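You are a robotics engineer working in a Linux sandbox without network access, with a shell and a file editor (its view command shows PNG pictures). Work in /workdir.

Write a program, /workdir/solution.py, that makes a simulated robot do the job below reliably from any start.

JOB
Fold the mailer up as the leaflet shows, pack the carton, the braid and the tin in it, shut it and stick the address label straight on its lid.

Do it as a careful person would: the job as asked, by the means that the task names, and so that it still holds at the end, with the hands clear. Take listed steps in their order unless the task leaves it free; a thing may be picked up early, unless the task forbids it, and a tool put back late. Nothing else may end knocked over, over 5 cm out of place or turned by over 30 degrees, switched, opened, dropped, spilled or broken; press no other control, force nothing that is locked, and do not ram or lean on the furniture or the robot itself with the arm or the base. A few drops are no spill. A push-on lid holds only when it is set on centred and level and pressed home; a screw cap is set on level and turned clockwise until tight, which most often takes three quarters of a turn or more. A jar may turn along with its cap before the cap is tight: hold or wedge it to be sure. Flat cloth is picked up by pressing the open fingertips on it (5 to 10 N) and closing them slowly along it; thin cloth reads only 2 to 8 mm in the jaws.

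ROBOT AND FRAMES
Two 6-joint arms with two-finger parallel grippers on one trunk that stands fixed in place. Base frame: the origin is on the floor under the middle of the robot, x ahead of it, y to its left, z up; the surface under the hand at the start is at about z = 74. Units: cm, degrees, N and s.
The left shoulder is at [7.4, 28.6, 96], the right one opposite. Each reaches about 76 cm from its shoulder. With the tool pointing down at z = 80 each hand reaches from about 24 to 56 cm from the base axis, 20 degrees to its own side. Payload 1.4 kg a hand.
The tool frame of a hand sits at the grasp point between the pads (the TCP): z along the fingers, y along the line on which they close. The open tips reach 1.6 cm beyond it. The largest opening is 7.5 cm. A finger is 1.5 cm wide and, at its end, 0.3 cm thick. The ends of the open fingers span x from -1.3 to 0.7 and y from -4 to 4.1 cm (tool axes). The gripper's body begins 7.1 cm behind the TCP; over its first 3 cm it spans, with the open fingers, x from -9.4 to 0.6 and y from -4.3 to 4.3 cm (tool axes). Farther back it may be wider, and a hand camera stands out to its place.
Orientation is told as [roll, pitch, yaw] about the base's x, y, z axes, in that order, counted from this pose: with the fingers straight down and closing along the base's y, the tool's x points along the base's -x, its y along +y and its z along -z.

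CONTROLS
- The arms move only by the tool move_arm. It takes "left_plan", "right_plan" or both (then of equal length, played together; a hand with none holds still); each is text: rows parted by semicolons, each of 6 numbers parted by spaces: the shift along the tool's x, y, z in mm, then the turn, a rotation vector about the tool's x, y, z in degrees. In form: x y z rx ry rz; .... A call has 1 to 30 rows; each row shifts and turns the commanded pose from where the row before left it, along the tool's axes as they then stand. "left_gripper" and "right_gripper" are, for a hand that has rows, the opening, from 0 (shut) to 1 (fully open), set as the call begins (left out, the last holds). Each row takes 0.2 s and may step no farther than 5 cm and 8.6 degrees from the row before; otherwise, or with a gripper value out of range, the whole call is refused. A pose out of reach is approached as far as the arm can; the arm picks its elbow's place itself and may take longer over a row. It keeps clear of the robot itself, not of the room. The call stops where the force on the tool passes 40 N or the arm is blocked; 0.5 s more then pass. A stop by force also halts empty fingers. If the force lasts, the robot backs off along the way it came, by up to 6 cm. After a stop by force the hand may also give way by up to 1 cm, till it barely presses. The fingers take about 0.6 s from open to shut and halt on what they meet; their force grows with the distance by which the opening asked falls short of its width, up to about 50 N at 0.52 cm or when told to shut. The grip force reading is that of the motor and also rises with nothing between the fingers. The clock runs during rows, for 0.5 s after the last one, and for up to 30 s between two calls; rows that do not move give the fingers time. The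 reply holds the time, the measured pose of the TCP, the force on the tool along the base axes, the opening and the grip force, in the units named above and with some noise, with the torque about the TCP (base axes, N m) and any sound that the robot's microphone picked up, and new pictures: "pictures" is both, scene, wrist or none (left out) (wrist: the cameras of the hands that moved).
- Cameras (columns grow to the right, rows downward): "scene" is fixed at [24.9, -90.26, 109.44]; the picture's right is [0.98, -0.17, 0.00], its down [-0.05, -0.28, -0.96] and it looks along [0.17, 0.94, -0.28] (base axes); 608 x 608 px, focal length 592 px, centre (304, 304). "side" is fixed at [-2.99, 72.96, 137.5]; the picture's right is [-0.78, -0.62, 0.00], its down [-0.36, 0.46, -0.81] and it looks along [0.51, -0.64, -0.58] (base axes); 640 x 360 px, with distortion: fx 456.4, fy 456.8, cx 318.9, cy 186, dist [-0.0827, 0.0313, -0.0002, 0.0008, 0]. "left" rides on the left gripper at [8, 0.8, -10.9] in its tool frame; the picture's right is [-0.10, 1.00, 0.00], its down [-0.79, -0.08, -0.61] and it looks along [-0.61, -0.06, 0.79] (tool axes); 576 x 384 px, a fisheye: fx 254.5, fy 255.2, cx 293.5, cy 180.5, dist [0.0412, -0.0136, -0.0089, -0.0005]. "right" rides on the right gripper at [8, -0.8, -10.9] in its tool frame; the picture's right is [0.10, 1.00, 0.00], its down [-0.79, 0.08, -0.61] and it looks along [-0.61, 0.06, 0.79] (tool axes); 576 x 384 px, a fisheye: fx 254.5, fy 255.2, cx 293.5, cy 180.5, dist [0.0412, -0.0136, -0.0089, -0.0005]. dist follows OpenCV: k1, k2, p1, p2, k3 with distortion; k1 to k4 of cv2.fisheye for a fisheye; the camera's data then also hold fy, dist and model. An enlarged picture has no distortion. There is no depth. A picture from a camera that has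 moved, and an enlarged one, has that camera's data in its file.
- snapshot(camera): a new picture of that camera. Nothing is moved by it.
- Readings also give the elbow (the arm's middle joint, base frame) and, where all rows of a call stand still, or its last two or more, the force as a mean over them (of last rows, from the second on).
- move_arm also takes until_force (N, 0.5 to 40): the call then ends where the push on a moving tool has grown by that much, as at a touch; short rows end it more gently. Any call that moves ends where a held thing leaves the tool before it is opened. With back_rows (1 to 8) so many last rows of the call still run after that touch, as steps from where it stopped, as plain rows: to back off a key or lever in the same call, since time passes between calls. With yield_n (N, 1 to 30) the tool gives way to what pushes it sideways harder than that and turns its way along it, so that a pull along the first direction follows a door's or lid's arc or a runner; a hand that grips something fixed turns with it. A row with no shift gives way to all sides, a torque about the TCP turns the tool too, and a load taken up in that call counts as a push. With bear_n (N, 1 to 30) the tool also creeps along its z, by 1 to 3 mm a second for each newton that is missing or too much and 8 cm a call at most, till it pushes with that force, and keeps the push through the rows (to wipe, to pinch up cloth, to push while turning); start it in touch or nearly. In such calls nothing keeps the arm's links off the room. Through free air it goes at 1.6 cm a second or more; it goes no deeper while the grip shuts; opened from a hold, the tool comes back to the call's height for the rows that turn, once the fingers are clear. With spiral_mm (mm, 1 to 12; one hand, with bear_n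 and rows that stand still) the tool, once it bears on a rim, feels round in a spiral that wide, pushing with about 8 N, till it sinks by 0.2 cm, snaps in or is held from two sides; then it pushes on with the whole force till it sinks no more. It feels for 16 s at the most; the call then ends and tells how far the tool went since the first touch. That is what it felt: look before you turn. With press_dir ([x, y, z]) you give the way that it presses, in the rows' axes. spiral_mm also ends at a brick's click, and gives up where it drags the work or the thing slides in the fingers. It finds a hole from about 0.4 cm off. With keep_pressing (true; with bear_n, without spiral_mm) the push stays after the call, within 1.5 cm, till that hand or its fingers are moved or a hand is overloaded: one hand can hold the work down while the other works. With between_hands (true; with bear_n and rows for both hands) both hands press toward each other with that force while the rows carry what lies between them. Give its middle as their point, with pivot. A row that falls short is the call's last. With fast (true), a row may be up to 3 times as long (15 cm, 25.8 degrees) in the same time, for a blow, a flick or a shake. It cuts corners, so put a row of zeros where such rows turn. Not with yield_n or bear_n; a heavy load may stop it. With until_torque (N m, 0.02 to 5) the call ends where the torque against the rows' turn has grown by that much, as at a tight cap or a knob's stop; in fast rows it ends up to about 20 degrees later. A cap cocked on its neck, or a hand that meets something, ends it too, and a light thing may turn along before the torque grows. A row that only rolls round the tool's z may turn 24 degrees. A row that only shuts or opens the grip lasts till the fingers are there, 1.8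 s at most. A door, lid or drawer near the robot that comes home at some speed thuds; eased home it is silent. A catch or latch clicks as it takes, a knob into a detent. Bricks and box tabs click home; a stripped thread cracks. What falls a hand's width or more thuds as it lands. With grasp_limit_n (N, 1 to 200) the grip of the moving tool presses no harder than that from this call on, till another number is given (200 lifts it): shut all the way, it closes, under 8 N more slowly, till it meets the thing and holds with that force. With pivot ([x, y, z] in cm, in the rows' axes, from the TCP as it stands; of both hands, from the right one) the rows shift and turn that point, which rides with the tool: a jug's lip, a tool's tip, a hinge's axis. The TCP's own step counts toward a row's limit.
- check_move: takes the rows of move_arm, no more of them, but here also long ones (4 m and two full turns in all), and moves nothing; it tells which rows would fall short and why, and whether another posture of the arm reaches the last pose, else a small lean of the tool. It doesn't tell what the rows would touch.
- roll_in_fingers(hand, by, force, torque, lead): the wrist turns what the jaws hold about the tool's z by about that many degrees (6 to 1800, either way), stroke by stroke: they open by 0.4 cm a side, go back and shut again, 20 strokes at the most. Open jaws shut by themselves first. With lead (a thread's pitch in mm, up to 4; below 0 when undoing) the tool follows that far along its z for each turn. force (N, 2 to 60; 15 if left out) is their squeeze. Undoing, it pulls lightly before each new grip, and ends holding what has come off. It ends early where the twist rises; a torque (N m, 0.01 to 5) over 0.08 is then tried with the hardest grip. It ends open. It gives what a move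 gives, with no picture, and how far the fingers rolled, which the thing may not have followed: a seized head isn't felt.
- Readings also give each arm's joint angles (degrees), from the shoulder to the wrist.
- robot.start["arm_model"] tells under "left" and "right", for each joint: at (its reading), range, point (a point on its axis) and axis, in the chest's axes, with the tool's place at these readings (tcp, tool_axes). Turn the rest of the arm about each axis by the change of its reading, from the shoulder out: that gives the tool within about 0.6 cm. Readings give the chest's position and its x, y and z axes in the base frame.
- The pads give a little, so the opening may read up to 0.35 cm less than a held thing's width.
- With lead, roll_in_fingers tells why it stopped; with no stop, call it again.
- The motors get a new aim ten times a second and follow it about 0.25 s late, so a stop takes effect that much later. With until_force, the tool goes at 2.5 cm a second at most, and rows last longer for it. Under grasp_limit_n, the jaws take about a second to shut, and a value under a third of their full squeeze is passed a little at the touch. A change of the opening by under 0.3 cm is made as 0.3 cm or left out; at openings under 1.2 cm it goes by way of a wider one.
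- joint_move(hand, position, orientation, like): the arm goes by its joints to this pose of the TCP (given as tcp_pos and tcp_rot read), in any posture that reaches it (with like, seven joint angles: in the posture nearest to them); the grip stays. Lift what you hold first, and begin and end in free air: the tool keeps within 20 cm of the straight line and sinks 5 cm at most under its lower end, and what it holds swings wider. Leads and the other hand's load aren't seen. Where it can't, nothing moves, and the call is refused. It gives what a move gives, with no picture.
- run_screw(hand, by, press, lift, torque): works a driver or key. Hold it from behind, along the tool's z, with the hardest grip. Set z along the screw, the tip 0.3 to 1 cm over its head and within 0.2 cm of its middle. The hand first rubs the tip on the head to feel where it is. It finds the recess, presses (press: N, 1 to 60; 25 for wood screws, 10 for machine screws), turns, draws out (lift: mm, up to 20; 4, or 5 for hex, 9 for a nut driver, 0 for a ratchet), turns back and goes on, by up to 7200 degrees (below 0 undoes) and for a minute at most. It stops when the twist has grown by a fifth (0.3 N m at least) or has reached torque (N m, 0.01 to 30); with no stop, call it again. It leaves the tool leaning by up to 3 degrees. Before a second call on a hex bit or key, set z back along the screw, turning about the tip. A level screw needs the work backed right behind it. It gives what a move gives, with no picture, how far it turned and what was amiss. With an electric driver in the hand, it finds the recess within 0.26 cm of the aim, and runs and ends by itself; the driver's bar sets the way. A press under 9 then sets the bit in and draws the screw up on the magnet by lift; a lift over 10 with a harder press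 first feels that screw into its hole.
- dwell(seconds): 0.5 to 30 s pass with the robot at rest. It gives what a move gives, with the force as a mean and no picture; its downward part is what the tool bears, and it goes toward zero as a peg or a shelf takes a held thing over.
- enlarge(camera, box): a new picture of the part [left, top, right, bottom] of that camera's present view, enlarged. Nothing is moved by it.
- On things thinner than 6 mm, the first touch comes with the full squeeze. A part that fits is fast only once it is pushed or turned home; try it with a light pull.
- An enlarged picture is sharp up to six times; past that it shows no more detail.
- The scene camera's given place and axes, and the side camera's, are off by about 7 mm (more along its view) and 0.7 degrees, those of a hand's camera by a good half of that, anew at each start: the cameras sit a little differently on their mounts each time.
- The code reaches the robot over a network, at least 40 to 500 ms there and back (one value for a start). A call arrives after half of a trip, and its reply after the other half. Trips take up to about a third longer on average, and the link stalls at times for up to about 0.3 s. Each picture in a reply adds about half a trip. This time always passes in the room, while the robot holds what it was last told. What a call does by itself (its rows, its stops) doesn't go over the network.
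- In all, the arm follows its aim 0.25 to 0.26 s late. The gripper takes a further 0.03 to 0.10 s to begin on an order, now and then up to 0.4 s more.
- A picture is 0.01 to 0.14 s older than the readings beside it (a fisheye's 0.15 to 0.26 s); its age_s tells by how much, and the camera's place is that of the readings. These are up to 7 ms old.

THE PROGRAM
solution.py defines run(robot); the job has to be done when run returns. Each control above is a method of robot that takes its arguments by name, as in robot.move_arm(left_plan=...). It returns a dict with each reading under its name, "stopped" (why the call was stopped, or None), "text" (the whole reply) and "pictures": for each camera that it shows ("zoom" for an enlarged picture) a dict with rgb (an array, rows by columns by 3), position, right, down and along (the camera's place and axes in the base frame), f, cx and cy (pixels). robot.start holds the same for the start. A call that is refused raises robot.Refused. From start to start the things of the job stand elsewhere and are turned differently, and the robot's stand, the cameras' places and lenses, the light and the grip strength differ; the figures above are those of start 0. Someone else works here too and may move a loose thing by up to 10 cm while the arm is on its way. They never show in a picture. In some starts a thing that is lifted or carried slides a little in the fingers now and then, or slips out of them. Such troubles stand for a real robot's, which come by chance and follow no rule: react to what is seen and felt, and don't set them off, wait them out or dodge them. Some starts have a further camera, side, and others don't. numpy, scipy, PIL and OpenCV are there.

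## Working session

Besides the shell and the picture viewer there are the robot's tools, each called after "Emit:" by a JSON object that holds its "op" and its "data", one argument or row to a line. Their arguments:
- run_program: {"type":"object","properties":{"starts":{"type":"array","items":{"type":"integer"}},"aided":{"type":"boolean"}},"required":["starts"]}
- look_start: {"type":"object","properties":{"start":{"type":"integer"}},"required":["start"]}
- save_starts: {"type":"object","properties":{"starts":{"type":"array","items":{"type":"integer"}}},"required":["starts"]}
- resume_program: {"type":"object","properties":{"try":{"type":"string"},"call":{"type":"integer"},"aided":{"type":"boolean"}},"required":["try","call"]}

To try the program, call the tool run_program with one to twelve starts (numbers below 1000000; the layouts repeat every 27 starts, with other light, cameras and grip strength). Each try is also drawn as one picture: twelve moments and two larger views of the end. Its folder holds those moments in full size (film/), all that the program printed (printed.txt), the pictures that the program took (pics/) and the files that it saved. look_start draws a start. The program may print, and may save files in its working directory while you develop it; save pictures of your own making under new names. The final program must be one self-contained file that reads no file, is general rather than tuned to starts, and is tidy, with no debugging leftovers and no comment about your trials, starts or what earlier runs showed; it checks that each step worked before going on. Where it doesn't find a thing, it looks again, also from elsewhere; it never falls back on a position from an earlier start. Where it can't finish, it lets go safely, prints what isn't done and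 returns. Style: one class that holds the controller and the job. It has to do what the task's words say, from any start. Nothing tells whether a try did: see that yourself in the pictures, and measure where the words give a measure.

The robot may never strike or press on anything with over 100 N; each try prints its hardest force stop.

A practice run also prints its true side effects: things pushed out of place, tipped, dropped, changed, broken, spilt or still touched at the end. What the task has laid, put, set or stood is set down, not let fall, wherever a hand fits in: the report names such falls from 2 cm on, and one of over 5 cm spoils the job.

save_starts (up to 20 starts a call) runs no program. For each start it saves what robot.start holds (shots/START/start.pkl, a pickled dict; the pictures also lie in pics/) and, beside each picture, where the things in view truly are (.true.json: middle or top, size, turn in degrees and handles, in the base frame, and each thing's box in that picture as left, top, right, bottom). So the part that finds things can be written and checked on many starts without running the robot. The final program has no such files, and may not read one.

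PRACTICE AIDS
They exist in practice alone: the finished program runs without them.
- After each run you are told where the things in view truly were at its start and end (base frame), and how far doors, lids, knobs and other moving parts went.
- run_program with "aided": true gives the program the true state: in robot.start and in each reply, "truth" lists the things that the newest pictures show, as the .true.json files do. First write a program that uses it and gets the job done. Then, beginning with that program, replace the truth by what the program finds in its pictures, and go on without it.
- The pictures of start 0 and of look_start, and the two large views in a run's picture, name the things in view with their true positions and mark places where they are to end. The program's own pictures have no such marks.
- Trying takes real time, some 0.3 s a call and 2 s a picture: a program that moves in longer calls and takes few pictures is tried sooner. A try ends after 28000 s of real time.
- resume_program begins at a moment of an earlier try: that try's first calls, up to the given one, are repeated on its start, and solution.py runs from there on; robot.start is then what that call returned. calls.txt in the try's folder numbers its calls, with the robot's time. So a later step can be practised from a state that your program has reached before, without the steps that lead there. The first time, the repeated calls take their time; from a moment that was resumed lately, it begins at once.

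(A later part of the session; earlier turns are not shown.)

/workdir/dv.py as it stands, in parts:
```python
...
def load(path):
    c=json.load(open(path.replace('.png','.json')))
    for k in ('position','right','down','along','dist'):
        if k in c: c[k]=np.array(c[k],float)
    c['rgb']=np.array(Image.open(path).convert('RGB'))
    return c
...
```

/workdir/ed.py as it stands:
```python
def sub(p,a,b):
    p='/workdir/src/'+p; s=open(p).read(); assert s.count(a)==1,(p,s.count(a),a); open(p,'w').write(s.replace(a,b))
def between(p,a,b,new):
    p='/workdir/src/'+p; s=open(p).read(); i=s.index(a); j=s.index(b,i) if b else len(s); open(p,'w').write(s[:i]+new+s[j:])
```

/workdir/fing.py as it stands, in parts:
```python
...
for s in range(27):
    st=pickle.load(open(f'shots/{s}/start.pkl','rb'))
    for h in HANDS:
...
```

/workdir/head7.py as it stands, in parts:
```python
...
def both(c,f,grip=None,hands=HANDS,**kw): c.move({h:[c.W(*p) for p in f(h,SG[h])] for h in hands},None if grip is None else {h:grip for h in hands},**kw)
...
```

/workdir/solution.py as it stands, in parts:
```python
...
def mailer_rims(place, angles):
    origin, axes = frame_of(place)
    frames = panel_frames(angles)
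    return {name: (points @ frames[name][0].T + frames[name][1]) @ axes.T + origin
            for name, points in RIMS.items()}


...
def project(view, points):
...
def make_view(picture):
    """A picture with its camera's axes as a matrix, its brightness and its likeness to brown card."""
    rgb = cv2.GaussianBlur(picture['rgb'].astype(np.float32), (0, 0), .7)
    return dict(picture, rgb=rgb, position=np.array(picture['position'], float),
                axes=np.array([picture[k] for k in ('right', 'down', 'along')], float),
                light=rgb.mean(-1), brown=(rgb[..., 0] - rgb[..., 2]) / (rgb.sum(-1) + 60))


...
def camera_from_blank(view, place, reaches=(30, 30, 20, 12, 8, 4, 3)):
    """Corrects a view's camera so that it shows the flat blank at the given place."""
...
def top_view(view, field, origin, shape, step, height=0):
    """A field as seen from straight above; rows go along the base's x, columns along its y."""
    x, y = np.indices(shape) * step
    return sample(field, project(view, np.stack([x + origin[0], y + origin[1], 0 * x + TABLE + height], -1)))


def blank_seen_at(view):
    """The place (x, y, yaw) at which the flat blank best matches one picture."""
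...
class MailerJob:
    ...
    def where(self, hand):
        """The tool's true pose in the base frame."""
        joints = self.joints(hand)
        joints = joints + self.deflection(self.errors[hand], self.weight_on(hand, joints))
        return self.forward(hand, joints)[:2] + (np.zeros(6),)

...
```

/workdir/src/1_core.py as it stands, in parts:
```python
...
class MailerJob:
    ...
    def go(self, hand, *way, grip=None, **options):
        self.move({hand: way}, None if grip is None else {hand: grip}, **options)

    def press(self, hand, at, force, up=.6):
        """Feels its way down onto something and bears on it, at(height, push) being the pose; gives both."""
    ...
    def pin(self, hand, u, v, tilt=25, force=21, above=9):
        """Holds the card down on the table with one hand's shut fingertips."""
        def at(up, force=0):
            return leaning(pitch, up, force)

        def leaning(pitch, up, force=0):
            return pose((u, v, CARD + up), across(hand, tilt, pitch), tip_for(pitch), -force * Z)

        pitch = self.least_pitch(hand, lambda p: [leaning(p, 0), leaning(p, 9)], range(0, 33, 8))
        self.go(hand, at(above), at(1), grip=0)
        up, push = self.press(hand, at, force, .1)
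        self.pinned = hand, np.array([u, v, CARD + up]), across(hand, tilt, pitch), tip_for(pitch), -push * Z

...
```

View /workdir/runs/076_start55/pics/021_left.png

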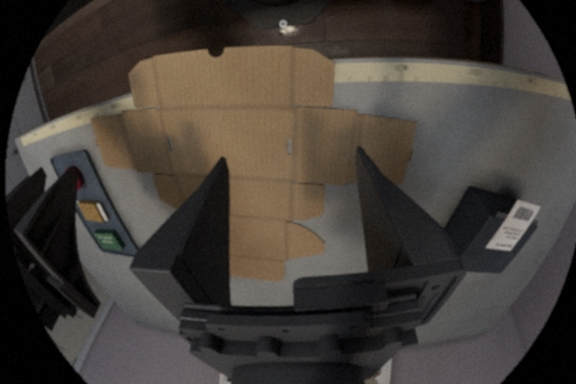

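View /workdir/runs/076_start55/pics/022_right.png

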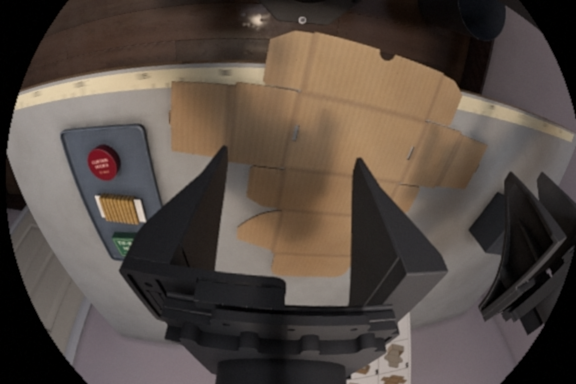

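```bash
cd /workdir; ls shots | tr '\n' ' '; ls shots/1 shots/1/pics 2>/dev/null; head -30 runs/076_start55/printed.txt; ls runs/076_start55 runs/076_start55/film
```

```text
0 1 10 11 12 13 14 15 16 17 18 19 2 20 21 22 23 24 25 26 3 4 5 6 7 8 9 shots/1:
pics
start.pkl

shots/1/pics:
000_left.json
000_left.png
000_left.true.json
000_right.json
000_right.png
000_right.true.json
000_scene.json
000_scene.png
000_scene.true.json
000_side.json
000_side.png
000_side.true.json
runs/076_start55:
calls.txt
ck_0_16.9_0.pkl
film
film.png
kept.pkl
log.txt
pics
printed.txt
solution.py

runs/076_start55/film:
00_0s.png
01_5s.png
02_5s.png
03_14s.png
04_14s.png
05_20s.png
06_20s.png
07_26s.png
08_26s.png
09_31s.png
10_31s.png
11_37s.png
```

```bash
cd /workdir && cat devh.py; cat exp.py; cat sm.py
```

```text
# ======== dev harness
import pickle, glob, time, traceback
np.set_printoptions(precision=2, suppress=True, linewidth=200)
class Spy:
    def __init__(s, robot): s.r = robot; s.calls = 0; s.start = robot.start; s.Refused = robot.Refused; s.f = open('log.txt', 'w'); s.truth = {}
    def log(s, *a): print(*a, file=s.f, flush=True)
    def __getattr__(s, k):
        def call(**kw):
            r = getattr(s.r, k)(**kw); s.calls += 1; s.last = r
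            if k in ('snapshot', 'enlarge') and r.get('truth'):
                T = {t['name']: t for t in r['truth']}; s.truth.update(T)
                s.log('   T', s.calls, ' '.join(''.join(w[0] for w in k[7:].replace('wing', 'Wing').split()) + '=%.1f' % t['now'] for k, t in sorted(T.items()) if abs(t.get('now', 0)) > .5), [T['mailer'][k] for k in ('centre', 'yaw', 'tilt')] if 'mailer' in T else '')
            return r
        return call
class Dev(MailerJob):
    def log(self, *a): self.robot.log(*a)
    def drive(self, ways, *a, **k):
        try: super().drive(ways, *a, **k)
        finally:
            for h in ways:
                p, R, _ = self.to_mailer(self.where(h)); pa, Ra, _ = self.to_mailer(ways[h][-1]); r = self.reply
                self.log(self.robot.calls, h[0], 't', r['t'], 'aim', pa + 1.6 * Ra[:, 2], 'err', p - pa, 'rot', np.round(spin_of(R @ Ra.T), 1), 'F', np.round(np.array(r[h + '_force']) @ frame_of(self.place)[1]), 'g', r[h + '_finger_gap'], r[h + '_grasp_force'], (r['stopped'] or '')[:60], r.get('heard', ''),
                         *[l[:4] + l[50:130] for l in r['text'].split('\n') if 'short' in l])
    def calibrate(self, s):
        x, m = super().calibrate(s); self.log('== cal', len(s[-1]['views']), round(m, 2), x[:16], x[16:32], x[32:]); return x, m
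    def view(self, hand):
        v = super().view(hand); self.keep(v); return v
    def keep(self, v):
        self.robot.kept = self.robot.__dict__.get('kept', []) + [dict({k: x for k, x in v.items() if k not in ('light', 'brown', 'rgb')}, rgb=self.robot.last['pictures'][v['hand']]['rgb'], place=self.place.copy(), angles=dict(self.angles), truth=self.robot.last.get('truth'), call=self.robot.calls)]
    def locate(self, views, creases=(), *a, **k):
        sh = super().locate(views, creases, *a, **k); self.log('== loc %.2f' % sh, self.place, {n: round(float(self.angles[n])) for n in creases}); return sh
    def press(self, hand, at, f, *a):
        c = self.robot.calls; up = super().press(hand, at, f, *a); self.log('== press', hand[0], f, 'up %.2f felt %.0f in %d' % (up[0], self.reply[hand + '_force'][2], self.robot.calls - c)); return up
    def free_place(self, o, *a):
        g = super().free_place(o, *a); self.log('== goal', g, self.crowding(g[None], o)); return g
    def zoom(self, pt=(0, 0, 5), half=16, cam='scene'):
        c = self.scene; o, B = frame_of(self.place); q = np.array([c['right'], c['down'], c['along']]) @ (o + B @ pt - c['position'])
        x, y = q[:2] / q[2] * c['f'] + [c['cx'], c['cy']]; w = half * c['f'] / q[2]; x = np.clip(x, w, 608 - w); y = np.clip(y, w, 608 - w)
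        self.robot.enlarge(camera=cam, box=[int(x - w), int(y - w), int(x + w), int(y + w)])
    def peek(self, hand='left'): self.robot.snapshot(camera=hand)
def stages(robot, names):
    t0 = time.time(); spy = Spy(robot); k0 = 0
    if robot.start['t'] > .5:
        files = sorted(glob.glob('/workdir/runs/*/ck_*.pkl'))[::-1]
        key = '_%.1f_%.0f.pkl' % (robot.start['t'], 0)
        cand = [(abs(float(f.split('_')[-2]) - robot.start['t']), i, f) for i, f in enumerate(files)]
        for _, _, f in sorted(cand):
            d = pickle.load(open(f, 'rb'))
            if np.allclose(d['pos'], robot.start['left_tcp_pos'] + robot.start['right_tcp_pos'], atol=.3): break
        job = Dev.__new__(Dev); job.__dict__.update(MailerJob(spy).__dict__ if 'arm_model' in robot.start else {'carrying': None}); job.__dict__.update(d['state']); job.robot, job.reply = spy, robot.start; spy.calls, k0 = d['calls'], d['k']
    else:
        job = Dev(spy); job.scene = {k: v for k, v in robot.start['pictures']['scene'].items() if k != 'rgb'}
    try:
        for k, name in enumerate(names):
            if k < k0: continue
            spy.log('==', name, 'from call', spy.calls, 'real %.0f' % (time.time() - t0))
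            exec(name if '(' in name else 'job.' + name + '()', dict(globals(), job=job))
            job.reply = spy.dwell(seconds=.5)
            state = {k: v for k, v in job.__dict__.items() if k not in ('robot', 'reply')}
            pickle.dump(dict(pos=job.reply['left_tcp_pos'] + job.reply['right_tcp_pos'], state=state, calls=spy.calls, k=k + 1), open('ck_%d_%.1f_0.pkl' % (k, job.reply['t']), 'wb'))
    except Exception as e:
        spy.log('ERR', repr(e), *[f'{f.name}:{f.lineno}' for f in traceback.extract_tb(e.__traceback__)[2:]]); job.zoom(half=22)
    spy.log('== end at call', spy.calls, 'real %.0f' % (time.time() - t0)); pickle.dump(spy.__dict__.get('kept', []), open('kept.pkl', 'wb'))
def zoomh(job, hand, pt, half=4):
    v = job.corrected(job.raw_view(hand)); o, B = frame_of(job.place); P = o + B @ np.array(pt, float)
    x, y = project(v, P[None])[0]; w = half * v['f'] / np.linalg.norm(P - v['position']); x = np.clip(x, w, 576 - w); y = np.clip(y, w, 384 - w)
    job.robot.enlarge(camera=hand, box=[int(x - w), int(y - w), int(x + w), int(y + w)])
Dev.zoomh = zoomh
def zoomb(self, P, half=8, cam='scene'):
    pl=self.place; self.place=np.zeros(3); self.zoom(P,half,cam); self.place=pl
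Dev.zoomb=zoomb
"""compact summary of the last n runs (or named)"""
import sys,re,glob,numpy as np
a=sys.argv[1:] or ['1']
runs=sorted(glob.glob('/workdir/runs/*'))[-int(a[0]):] if a[0].isdigit() else ['/workdir/runs/'+x for x in a]
num=lambda s:[float(x) for x in re.findall(r'-?\d+\.?\d*(?:e-?\d+)?',s)]
for d in runs:
    out=[];T={};tp=None;offs=[];cur='';notes=[];c0=0;P=[]
    def flush(c):
        if cur: out.append(f'{cur}@{c0}'+(':'+','.join(notes) if notes else ''))
    for l in open(d+'/log.txt'):
        s=l.strip()
        if s.startswith('T '):
            now=dict((k,float(v)) for k,v in re.findall(r'(\w+)=([-\d.]+)',s)); T.update(now); m=re.search(r'\[\[.*',s); tp=num(m[0]) if m else None
            if cur.startswith('lock'):
                h=cur[-1]
                if h+'wt' in now: notes.append('%.0f'%now[h+'wt'])
            if cur.startswith('stand') and 'fw' in now and (not notes or notes[-1]!='%.0f'%now['fw']): notes.append('%.0f'%now['fw'])
            if cur.startswith('raise') and 'bw' in now: notes.append('%.0f'%now['bw'])
            if tp and tp[4]>2: notes.append('TILT%d'%tp[4])
        elif 'from call' in s:
            flush(0); n=s.split()[1].replace('job.',''); cur=re.sub(r"\('(.).*",r'_\1',n).replace('crease_','').replace('_wall','').replace('_side',''); c0=int(s.split()[4]); notes=[]
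        elif s.startswith('== loc'):
            v=num(s)
            if tp: offs.append((cur,v[1]-tp[0],v[2]-tp[1],v[3]-tp[3]))
            m=re.search(r"'(left|right) (back|front) ear': (\d+)",s)
            if m: notes.append('%s/%.0f'%(m[3],T.get(m[1][0]+m[2][0]+'e',0)))
        elif s.startswith('== agree'):
            if num(s)[0]<.86: notes.append('AGREE%.2f'%num(s)[0])
        elif s.startswith('== cal'):
            v=num(s)
            if v[1]>1.5 or v[0]%2: notes.append('CAL%d/%.1f'%(v[0],v[1]))
        elif s.startswith('== goal'): notes.append('('+' '.join('%g'%x for x in num(s))+')')
        elif s.startswith('== good'): w=s.split()[2]; notes.append(w[0]+'%.0f'%(num(s)[-1]*10))
        elif s.startswith('== inside'): v=num(s); notes.append('IN(%.1f %.1f %s%.1f)'%(v[0],v[1],'' if 'tin' in s else '%.0f '%((v[2]+90)%180-90),v[3]))
        elif s.startswith('== tuck'): notes.append('tuck%s/%.0f'%(s.split()[2],T.get('tf',0)))
        elif s.startswith('== lid'): notes.append('lid%s/%.0f'%(s.split()[2],T.get('l',0)))
        elif s.startswith('== label'): notes.append('L%.0f'%(num(s)[3]*10))
        elif s.startswith('== plan'): v=num(s.replace('float64','')); notes.append('plan(%.1f %g %g %g)'%tuple(v[:4]))
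        elif s.startswith('== held'): notes.append('held(%.1f %.1f %.2f)'%tuple(num(s)))
        elif s.startswith('== stuck'): v=num(s); notes.append('stuck(%.1f %.2f)'%(v[2]-(tp[3] if tp else 0),v[3]))
        elif s.startswith('== press'):
            v=num(s)
            if abs(v[2]-v[0])>5 or v[3]>7: notes.append('PRESS%g/%g/%.1f'%(v[0],v[2],v[1]))
        elif s.startswith('== end'): flush(0); cur=''; out.append('END '+' '.join(s.split()[4:]))
        elif s.startswith('ERR'): notes.append(s[:400])
        elif s.startswith('=='): notes.append(s[3:60])
        else:
            if 'stopped' in s or 'short' in s or 'left the' in s: notes.append('STOP'+s.split()[0]+s.split()[1])
            if 'click' in s and notes[-1:]!=['click']: notes.append('click')
            if 'thud' in s or 'crack' in s: notes.append('THUD'+s.split()[0])
    print('#',d.split('/')[-1],' '.join(out))
    if offs:
        o=np.array([x[1:] for x in offs]); m=np.median(o,0); e=np.abs(o-m)
        print('  off',np.round(m,1),*['%s(%.1f %.1f %.1f)'%(x[0],*(y-m)) for x,y,z in zip(offs,o,e) if z[0]>.55 or z[1]>.55 or z[2]>1.6])
```

```bash
cd /workdir && cat runs/076_start55/log.txt | cut -c1-260; cat runs/076_start55/calls.txt | cut -c1-120 | head -40; cat runs/076_start55/pics/021_left.json
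```

```text
== look_around from call 0 real 0
1 l t 3.2 aim [-10.87  29.55  23.8 ] err [ 0.04  0.02 -0.14] rot [0.3 0.1 0.3] F [ 2.  2. -1.] g 7.5 0.0  
1 r t 3.2 aim [23.32 35.26 23.86] err [ 0.05  0.04 -0.12] rot [0.3 0.1 0.5] F [-1.  1. -2.] g 7.5 0.0  
2 l t 4.5 aim [-13.  30.  25.] err [ 0.04  0.11 -0.13] rot [-0.   0.2  0.4] F [ 0. -0. -1.] g 7.5 0.0  
2 r t 4.5 aim [13. 30. 25.] err [ 0.11  0.15 -0.17] rot [ 0.  -0.   0.2] F [ 1. -1. -1.] g 7.5 0.1  
   T 3  [[45.6, -3.5, 74.1], -109.0, 0]
   T 4  [[45.6, -3.5, 74.1], -109.0, 0]
5 l t 9.3 aim [-20.  36.  20.] err [ 0.04 -0.1  -0.  ] rot [-0.1  0.2  0.4] F [3. 3. 1.] g 7.5 0.0  
5 r t 9.3 aim [20. 36. 20.] err [-0.01 -0.11 -0.06] rot [-0.1 -0.2 -0.6] F [-2.  2. -0.] g 7.5 0.2  
   T 6  [[45.6, -3.5, 74.1], -109.0, 0]
   T 7  [[45.6, -3.5, 74.1], -109.0, 0]
8 l t 14.0 aim [-24.  33.  21.] err [-0.13  0.09 -0.01] rot [ 0.2 -0.1 -0.4] F [1. 4. 2.] g 7.5 0.0  
8 r t 14.0 aim [24. 33. 21.] err [0.14 0.03 0.03] rot [ 0.5 -0.1  0.3] F [ 1. -4. -2.] g 7.5 0.0  
   T 9  [[45.6, -3.5, 74.1], -109.0, 0]
   T 10  [[45.6, -3.5, 74.1], -109.0, 0]
== cal 6 0.89 [-0.89 -0.15 -0.74  1.57 -0.51  0.83 -0.19  0.17  0.25  0.24  0.42 -0.36  0.05  0.18  0.41  0.45] [ 1.12 -0.77 -0.78 -1.3  -0.27  2.95  0.02  0.05  0.14 -0.07 -0.47 -0.31  0.05  0.18  0.44  0.46] [  45.51   -2.83 -107.66]
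== square_up from call 11 real 17
== goal [ 39.   0. -90.] [0.]
12 l t 20.1 aim [-9.43 -3.13  1.3 ] err [ 0.04 -0.    0.31] rot [ 0.3  0.3 -0.4] F [-1.  1.  2.] g 0.0 46.0  
12 r t 20.1 aim [ 9.43 -0.87  1.3 ] err [0.05 0.15 0.16] rot [ 0.2 -0.2  0.2] F [ 1. -1.  2.] g 0.0 46.0  
13 l t 22.8 aim [-9.43 -3.13  0.2 ] err [ 0.03 -0.81 -0.38] rot [-1.3 -0.3 -0.3] F [-1.  8. 16.] g 0.0 46.0  
13 r t 22.8 aim [ 9.43 -0.87  0.2 ] err [ 0.21 -0.73 -0.07] rot [-1.2 -0.3  0.4] F [ 5.  7. 18.] g 0.0 46.6  
14 l t 26.2 aim [ -8.59 -13.96   0.2 ] err [ 0.47 -0.4  -0.18] rot [-0.2 -1.3 -0. ] F [-2.  9. 17.] g 0.0 45.9  
14 r t 26.2 aim [ 8.11 -4.89  0.2 ] err [ 0.38 -1.31  0.09] rot [-2.8 -0.1  1.1] F [ 3.  8. 18.] g 0.0 46.0  
15 l t 29.1 aim [ -8.59 -13.96   8.3 ] err [ 0.12 -0.09 -0.02] rot [-0.2 -0.3  0. ] F [-1.  1. -2.] g 0.0 46.1  
15 r t 29.1 aim [ 8.11 -4.89  8.3 ] err [-0.08 -0.17  0.01] rot [-0.7  0.2  0.3] F [ 0. -0. -3.] g 0.0 46.2  
16 l t 30.4 aim [-11.  -6.  17.] err [ 0.08 -0.03 -0.17] rot [-0.1 -0.1 -0.2] F [-1.  1. -2.] g 7.48 0.1  
16 r t 30.4 aim [11. -6. 17.] err [-0.06  0.   -0.14] rot [-0.3  0.1  0.2] F [ 1. -1. -3.] g 7.45 0.1  
   T 17  [[39.2, -0.6, 74.2], -97.0, 0]
   T 18  [[39.2, -0.6, 74.2], -97.0, 0]
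19 l t 32.6 aim [-11.  -6.  17.] err [ 0.11 -0.04 -0.1 ] rot [-0.  -0.2 -0.3] F [ 0.  1. -1.] g 7.48 0.1  
19 r t 32.6 aim [11. -6. 17.] err [-0.1  -0.01 -0.05] rot [-0.2  0.2  0.3] F [-1.  0. -2.] g 7.45 0.0  
   T 20  [[39.2, -0.6, 74.2], -97.0, 0]
   T 21  [[39.2, -0.6, 74.2], -97.0, 0]
22 l t 34.8 aim [-11.  -6.  17.] err [ 0.03  0.   -0.03] rot [-0.1 -0.2 -0.2] F [-0. -0. -2.] g 7.48 0.1  
22 r t 34.8 aim [11. -6. 17.] err [-0.11  0.   -0.03] rot [-0.2  0.2  0.3] F [-0.  1. -2.] g 7.45 0.1  
   T 23  [[39.2, -0.6, 74.2], -97.0, 0]
   T 24  [[39.2, -0.6, 74.2], -97.0, 0]
ERR Trouble('the flat mailer was not found') square_up:1017 survey:910
   T 25  [[39.2, -0.6, 74.2], -97.0, 0]
== end at call 25 real 50
1 3.2 s move_arm
2 4.5 s move_arm
3 4.8 s snapshot
4 5.4 s snapshot
5 9.3 s move_arm
6 9.6 s snapshot
7 10.2 s snapshot
8 14.0 s move_arm
9 14.2 s snapshot
10 14.8 s snapshot
11 16.9 s dwell
12 20.1 s move_arm
13 22.8 s move_arm
14 26.2 s move_arm
15 29.1 s move_arm
16 30.4 s move_arm
17 30.7 s snapshot
18 31.3 s snapshot
19 32.6 s move_arm
20 32.9 s snapshot
21 33.5 s snapshot
22 34.8 s move_arm
23 35.0 s snapshot
24 35.7 s snapshot
25 36.3 s enlarge
{"position": [26.25, 12.67, 103.71], "right": [0.1344, 0.9854, -0.1049], "down": [0.8176, -0.0504, 0.5736], "along": [0.5599, -0.1628, -0.8124], "f": 254.5, "cx": 293.5, "cy": 180.5, "fy": 255.2, "dist": [0.0412, -0.0136, -0.0089, -0.0005], "model": "fisheye", "age_s": 0.195}
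```

```bash
cd /workdir && cat > tv.py <<'E'
import pickle,sys,numpy as np,cv2
from solution import *
ims=[]
for s in range(27):
    d=pickle.load(open(f'shots/{s}/start.pkl','rb'))
    acc=None
    for cam in ('left','right'):
        v=make_view(d['pictures'][cam])
        t=top_view(v,v['rgb'],(10,-50),(130,200),.5)
        t=np.nan_to_num(t); acc=t if acc is None else np.where((t.mean(-1)>acc.mean(-1))[...,None],t,acc)
    im=np.ascontiguousarray(np.clip(acc*1.3,0,255).astype(np.uint8)[::-1,::-1])
    for x in (20,30): cv2.line(im,(0,129-(x-10)*2),(12,129-(x-10)*2),(255,0,0),1); cv2.line(im,(188,129-(x-10)*2),(199,129-(x-10)*2),(255,0,0),1)
    cv2.putText(im,str(s),(2,14),0,.5,(255,255,0),1); ims.append(im)
ims+=[ims[0]*0]*3
cv2.imwrite('v/m.png',np.vstack([np.hstack(ims[i*6:i*6+6]) for i in range(5)])[...,::-1])
E
python3 tv.py
```

```text
(no output)
```

View /workdir/v/m.png

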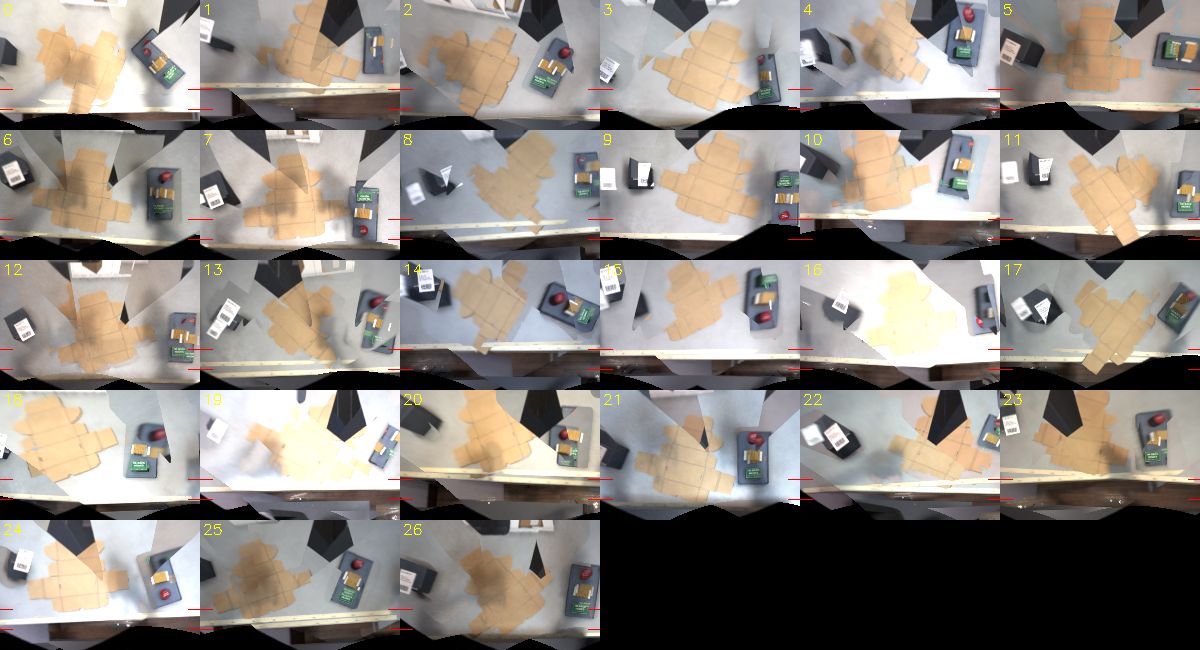

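```bash
cd /workdir && cat > t.py <<'E'
import json,numpy as np,cv2,sys
from solution import *
np.set_printoptions(precision=2,suppress=True)
ims=[]
for n in ('021_left','022_right'):
    p=json.load(open(f'runs/076_start55/pics/{n}.json')); p['rgb']=cv2.imread(f'runs/076_start55/pics/{n}.png')[...,::-1]
    v=make_view(p); place=blank_seen_at(v); v2,k,c,s=camera_from_blank(v,place); print(place,c,s)
    place=np.array([39.2,-.6,-97]); v2,k,c,s=camera_from_blank(v,place); print(place,c,s)
    t=np.nan_to_num(top_view(v2,v2['rgb'],(15,-40),(250,400),.2))
    im=np.ascontiguousarray(np.clip(t*1.5,0,255).astype(np.uint8)[::-1,::-1])
    for x in (20,25,30,35): cv2.line(im,(0,249-(x-15)*5),(30,249-(x-15)*5),(255,0,0),1)
    b=np.clip(v['brown']*900,0,255).astype(np.uint8); b=cv2.cvtColor(b,cv2.COLOR_GRAY2RGB)
    for pts in mailer_rims(place,{}).values():
        for q in project(v2,pts[:,0]): cv2.circle(b,tuple(np.int32(q)),1,(255,0,0),-1)
    ims.append(np.vstack([np.pad(im,((0,0),(88,88),(0,0))),b]))
cv2.imwrite('v/m.png',np.hstack(ims)[...,::-1])
E
python3 t.py
```

```text
[ 40.  -2. -99.] 177 0.6996047430830039
[ 39.2  -0.6 -97. ] 178 0.7007874015748031
[ 38.  -1. -93.] 194 0.8083333333333333
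[ 39.2  -0.6 -97. ] 193 0.8075313807531381
```

View /workdir/v/m.png

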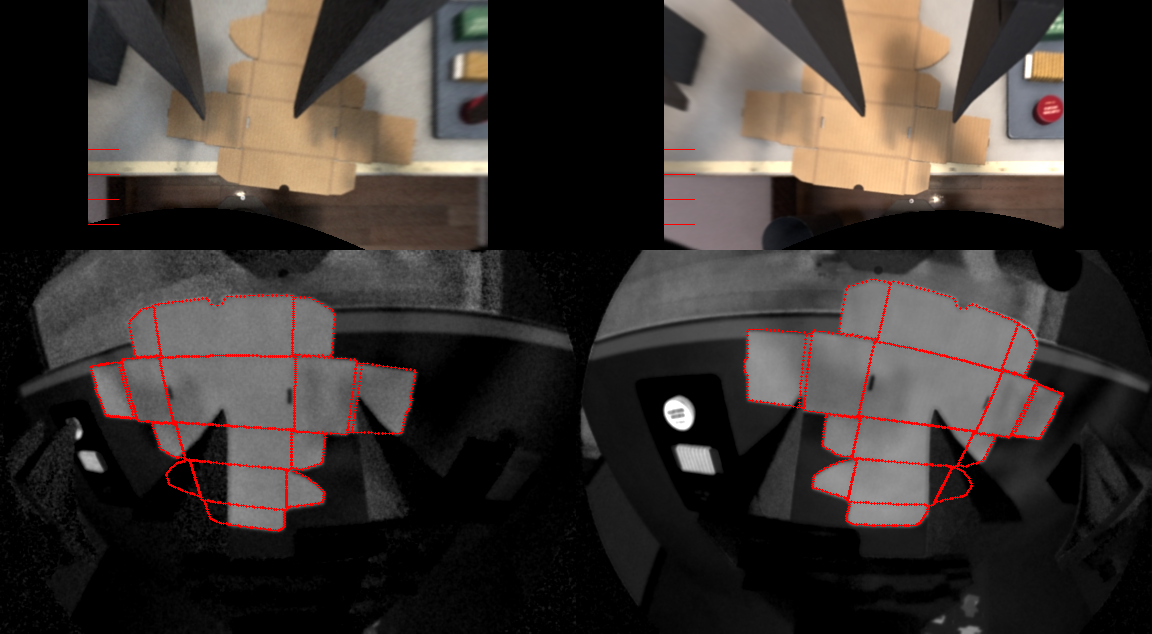

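```bash
cd /workdir && grep -n -A22 "def press" src_073/1_core.py | head -40; for r in 073_start3 073_start8; do grep -B2 "== press . \(21\|20\|18\|17\|22\|19\)" runs/$r/log.txt | cut -c1-150 | head -16; done; echo; grep -B5 "== press" runs/076_start27/log.txt | cut -c1-150 | head -30
```

```text
219:    def press(self, hand, at, force, up=.6):
220-        """Feels its way down onto something and bears on it, at(height, force) being the pose; gives the height."""
221-        push = 0
222-        for _ in range(10):
223-            self.go(hand, at(up, push), step=.5)
224-            felt = self.reply[f'{hand}_force'][2]
225-            if push and abs(felt - force) < 4 or up < -1:
226-                break
227-            up, push = (up + (felt - push - 2) / 35, force - 2) if felt > 6 else (up - .3, push)
228-        return up
229-
230-    def pin(self, hand, u, v, tilt=25, force=19, above=9):
231-        """Holds the card down on the table with one hand's shut fingertips."""
232-        def at(up, force=0):
233-            return leaning(pitch, up, force)
234-
235-        def leaning(pitch, up, force=0):
236-            return pose((u, v, CARD + up), across(hand, tilt, pitch), tip_for(pitch), -force * Z)
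237-
238-        pitch = self.least_pitch(hand, lambda p: [leaning(p, 0), leaning(p, 9)], range(0, 33, 8))
239-        self.go(hand, at(above), at(1), grip=0)
240-        up = self.press(hand, at, force, .2)
241-        self.pinned = hand, np.array([u, v, CARD + up]), across(hand, tilt, pitch), tip_for(pitch), (2 - force) * Z
46 l t 66.9 aim [-2.5   7.5   0.22] err [-0.15 -0.35 -0.61] rot [-0.7 -0.5  0.3] F [-1.  3. 24.] g 0.0 44.6  
47 l t 67.8 aim [-2.5   7.5   0.35] err [-0.15 -0.37 -0.74] rot [-0.7 -0.5  0.3] F [-1.  4. 21.] g 0.0 44.6  
== press l 19 up 0.05 felt 21 in 8
--
69 r t 102.3 aim [2.5  7.5  0.42] err [ 0.11 -0.27 -0.7 ] rot [-0.8  0.9 -0. ] F [ 4.  2. 23.] g 0.0 41.7  
70 r t 103.2 aim [2.5  7.5  0.54] err [ 0.13 -0.29 -0.8 ] rot [-0.8  0.9 -0. ] F [ 2.  3. 21.] g 0.0 41.8  
== press r 19 up 0.24 felt 21 in 9
--
93 l t 142.9 aim [1.5  0.   0.28] err [-0.18 -0.47 -0.53] rot [-1.1 -0.7  0.1] F [-4.  4. 24.] g 0.0 45.5  
94 l t 143.9 aim [1.5  0.   0.42] err [-0.15 -0.38 -0.59] rot [-0.9 -0.8  0.1] F [-4.  2. 22.] g 0.0 44.7  
== press l 19 up 0.12 felt 22 in 8
--
110 l t 167.8 aim [-4.    2.5   0.42] err [-0.09 -0.38 -0.65] rot [-0.5 -0.6  0.4] F [ 0.  3. 24.] g 0.0 45.2  
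111 l t 168.7 aim [-4.    2.5   0.56] err [-0.03 -0.27 -0.67] rot [-0.2 -0.8  0.4] F [-0.  4. 20.] g 0.0 45.0  
== press l 19 up 0.26 felt 20 in 9
--
46 l t 79.4 aim [-2.5   7.5   0.15] err [-0.12 -0.42 -0.67] rot [-1.3 -0.6  0.2] F [-2.  4. 24.] g 0.0 37.9  
47 l t 80.5 aim [-2.5  7.5  0.3] err [-0.12 -0.43 -0.78] rot [-1.2 -0.6  0.2] F [-2.  4. 23.] g 0.0 38.4  
== press l 19 up -0.00 felt 23 in 8
--
67 r t 116.6 aim [2.5  7.5  0.06] err [ 0.35 -0.44 -0.39] rot [-1.1  0.8 -0.1] F [ 3.  4. 26.] g 0.0 42.7  
68 r t 117.7 aim [2.5  7.5  0.27] err [ 0.28 -0.43 -0.57] rot [-1.1  0.8 -0.1] F [ 3.  3. 23.] g 0.0 42.9  
== press r 19 up -0.03 felt 23 in 7
--
90 l t 160.2 aim [ 1.5  -0.    0.04] err [-0.21 -0.48 -0.41] rot [-1.1 -0.4 -0.2] F [-5.  2. 26.] g 0.0 42.6  
91 l t 161.2 aim [ 1.5  -0.    0.25] err [-0.23 -0.47 -0.58] rot [-1.1 -0.4 -0.2] F [-3.  4. 23.] g 0.0 42.3  
== press l 19 up -0.05 felt 23 in 7
--
106 l t 186.4 aim [-4.    2.5   0.19] err [-0.14 -0.37 -0.51] rot [-1.  -0.2  0.1] F [-2.  1. 25.] g 0.0 42.5  
107 l t 187.5 aim [-4.    2.5   0.36] err [-0.1  -0.35 -0.62] rot [-0.9 -0.2  0.1] F [-2.  2. 21.] g 0.0 42.6  
== press l 19 up 0.06 felt 21 in 8
--

48 l t 72.7 aim [-2.5  7.5  0.1] err [-0.06 -0.01  0.2 ] rot [-0.2  0.3  0.3] F [-2. -5.  2.] g 0.0 34.7  
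49 l t 73.5 aim [-2.5  7.5 -0.2] err [-0.01 -0.06  0.46] rot [-0.4 -0.1  0.2] F [-0. -1.  5.] g 0.0 34.7  
50 l t 74.2 aim [-2.5  7.5 -0.5] err [ 0.07 -0.11  0.69] rot [-0.6 -0.5  0.2] F [-3. -1.  8.] g 0.0 34.8  
51 l t 76.0 aim [-2.5   7.5  -0.23] err [-0.13 -0.36  0.02] rot [-0.9 -0.8  0.4] F [-4.  0. 25.] g 0.0 34.6  
52 l t 76.8 aim [-2.5   7.5  -0.05] err [-0.14 -0.39 -0.14] rot [-0.9 -0.8  0.4] F [-4.  3. 23.] g 0.0 34.3  
== press l 21 up -0.35 felt 23 in 6
--
67 r t 102.0 aim [2.5 7.5 0.4] err [-0.02  0.06  0.21] rot [ 0.3 -0.2 -0.1] F [-1.  1.  1.] g 0.0 36.4  
68 r t 102.8 aim [2.5 7.5 0.1] err [0.   0.04 0.18] rot [ 0.2 -0.2 -0.1] F [ 3. -3.  2.] g 0.0 36.3  
69 r t 103.6 aim [ 2.5  7.5 -0.2] err [-0.04  0.01  0.25] rot [ 0.1 -0.2 -0.1] F [ 3. -7.  3.] g 0.0 36.8  
70 r t 104.3 aim [ 2.5  7.5 -0.5] err [-0.08 -0.04  0.51] rot [-0.1 -0.1  0. ] F [ 1. -2.  4.] g 0.0 36.1  
71 r t 105.1 aim [ 2.5  7.5 -0.8] err [-0.16 -0.12  0.74] rot [-0.4  0.6  0. ] F [ 1. -0.  7.] g 0.0 35.7  
== press r 21 up -1.10 felt 7 in 5
--
97 l t 152.9 aim [1.5 0.  1.3] err [-0.14  0.16  0.01] rot [0.2 0.2 0.2] F [-0. -1.  2.] g 0.0 38.1  
98 l t 153.9 aim [1.5 0.  0.4] err [-0.16  0.13  0.05] rot [0.1 0.2 0.2] F [-0. -1.  2.] g 0.0 37.9  
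99 l t 154.8 aim [1.5 0.  0.1] err [-0.06  0.02  0.3 ] rot [-0.2 -0.3  0.1] F [-1. -2.  5.] g 0.0 37.9  
100 l t 155.6 aim [ 1.5  0.  -0.2] err [-0.   -0.02  0.51] rot [-0.5 -0.8  0.1] F [-3. -1.  9.] g 0.0 37.7  
101 l t 157.2 aim [1.5  0.   0.08] err [-0.26 -0.26 -0.17] rot [-0.5 -0.5  0.1] F [-5.  2. 24.] g 0.0 37.7  
== press l 21 up -0.22 felt 24 in 4
--
109 l t 171.2 aim [-4.   2.5  1.3] err [0.15 0.09 0.1 ] rot [-0.3 -0.3  0.5] F [0. 0. 1.] g 0.0 37.8  
110 l t 172.2 aim [-4.   2.5  0.4] err [0.06 0.02 0.13] rot [-0.2 -0.3  0.4] F [-0. -1.  2.] g 0.0 38.0  
111 l t 173.0 aim [-4.   2.5  0.1] err [ 0.06 -0.01  0.19] rot [-0.2 -0.3  0.4] F [-1. -1.  4.] g 0.0 37.9  
112 l t 173.8 aim [-4.   2.5 -0.2] err [ 0.11 -0.07  0.45] rot [-0.5 -0.5  0.4] F [-1. -5.  8.] g 0.0 37.6  
113 l t 175.4 aim [-4.    2.5   0.07] err [-0.01 -0.31 -0.15] rot [-1.1 -0.6  0.4] F [-2. -0. 25.] g 0.0 38.2  
== press l 21 up -0.23 felt 25 in 4
--
189 r t 318.4 aim [9.2  1.76 2.24] err [-0.09 -0.06  0.08] rot [-0.   0.2 -0.3] F [ 3. -0.  1.] g 2.02 0.0  
190 r t 319.2 aim [9.2  1.76 1.94] err [-0.1  -0.05  0.11] rot [ 0.   0.2 -0.3] F [-0. -0.  2.] g 2.02 0.0  
```

```bash
cd /workdir && sed -n 326,336p src/0_head.py && cat ed.py && cat > t.py <<'E'
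from ed import *
between('1_core.py','    def press(self','    def pin(','''    def press(self, hand, at, force, up=.6):
        """Feels its way down onto something and bears on it, at(height, push) being the pose; gives both."""
        push = 0
        for _ in range(10):
            self.go(hand, at(up, push), step=.5)
            felt = self.reply[f'{hand}_force'][2]
            if push and (abs(felt - force) < 4 or felt < force and up <= -1.2):
                break
            if push or felt > 6 or up < -.4:
                up, push = max(-1.2, up + (felt - 2 - 1.4 * push) / 24), (force - 2) / 1.4
            else:
                up -= .3
        return up, push

''')
sub('1_core.py','up, push = self.press(hand, at, force, .1)','up, push = self.press(hand, at, force, -.45)')
E
python3 t.py; sed -n 186,205p src/1_core.py >/dev/null; grep -n "def press" -A18 src/1_core.py; grep -n "own_hand\|clear(" src/*.py | cut -c1-150
```

```text
        for panel in PANELS.values():
            outline = np.array(panel[3]) @ spin(Z * yaw)[:2, :2].T + 34
            cv2.fillPoly(shadow, [np.round(outline[:, ::-1] * 8).astype(np.int32)], 1, cv2.LINE_8, 3)
        template = 2 * shadow.astype(np.float32) - cv2.dilate(shadow, np.ones((7, 7)))
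        _, score, _, (column, row) = cv2.minMaxLoc(cv2.matchTemplate(evidence, template, cv2.TM_CCORR))
        if score > best[0]:
            best = score, np.array([origin[0] + row + 34, origin[1] + column + 34, yaw], float)
    return best[1]


def mount_from_fingers(view):
def sub(p,a,b):
    p='/workdir/src/'+p; s=open(p).read(); assert s.count(a)==1,(p,s.count(a),a); open(p,'w').write(s.replace(a,b))
def between(p,a,b,new):
    p='/workdir/src/'+p; s=open(p).read(); i=s.index(a); j=s.index(b,i) if b else len(s); open(p,'w').write(s[:i]+new+s[j:])
224:    def press(self, hand, at, force, up=.6):
225-        """Feels its way down onto something and bears on it, at(height, push) being the pose; gives both."""
226-        push = 0
227-        for _ in range(10):
228-            self.go(hand, at(up, push), step=.5)
229-            felt = self.reply[f'{hand}_force'][2]
230-            if push and (abs(felt - force) < 4 or felt < force and up <= -1.2):
231-                break
232-            if push or felt > 6 or up < -.4:
233-                up, push = max(-1.2, up + (felt - 2 - 1.4 * push) / 24), (force - 2) / 1.4
234-            else:
235-                up -= .3
236-        return up, push
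237-
238-    def pin(self, hand, u, v, tilt=25, force=21, above=9):
239-        """Holds the card down on the table with one hand's shut fingertips."""
240-        def at(up, force=0):
241-            return leaning(pitch, up, force)
242-
src/0_head.py:300:    return view, known, seen.sum(), seen.sum() / max(1, (against_table(view, rims) & clear(view, points)).sum())
src/0_head.py:303:def clear(view, points):
src/0_head.py:350:def own_hand(view):
src/0_head.py:366:    return evidence * ((view['light'] > .3 * np.percentile(view['light'], 85)) & ~own_hand(view))
src/0_head.py:409:        rgb = np.where(own_hand(view)[..., None], np.nan, cv2.blur(view['rgb'], (3, 3)))
src/0_head.py:442:    field, view = np.nan_to_num(whiteness(view)), dict(view, light=np.float32(~own_hand(view)))
src/0_head.py:452:    return np.log(np.where(own_hand(view), np.nan, view['rgb'][..., 2] + 10)).astype(np.float32)
src/0_head.py:498:    return cv2.morphologyEx(np.clip(2 * value / level - 2, -1, 1), cv2.MORPH_CLOSE, np.ones((7, 7))) * ~own_hand(view)
src/1_core.py:308:        visible = wanted(x) & np.concatenate([clear(view, points) for view, points in model(x)])
src/1_core.py:381:                    inside = cv2.erode(cover(view, mailer_rims(place, {})), np.ones((7, 7))) > own_hand(raw)
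```

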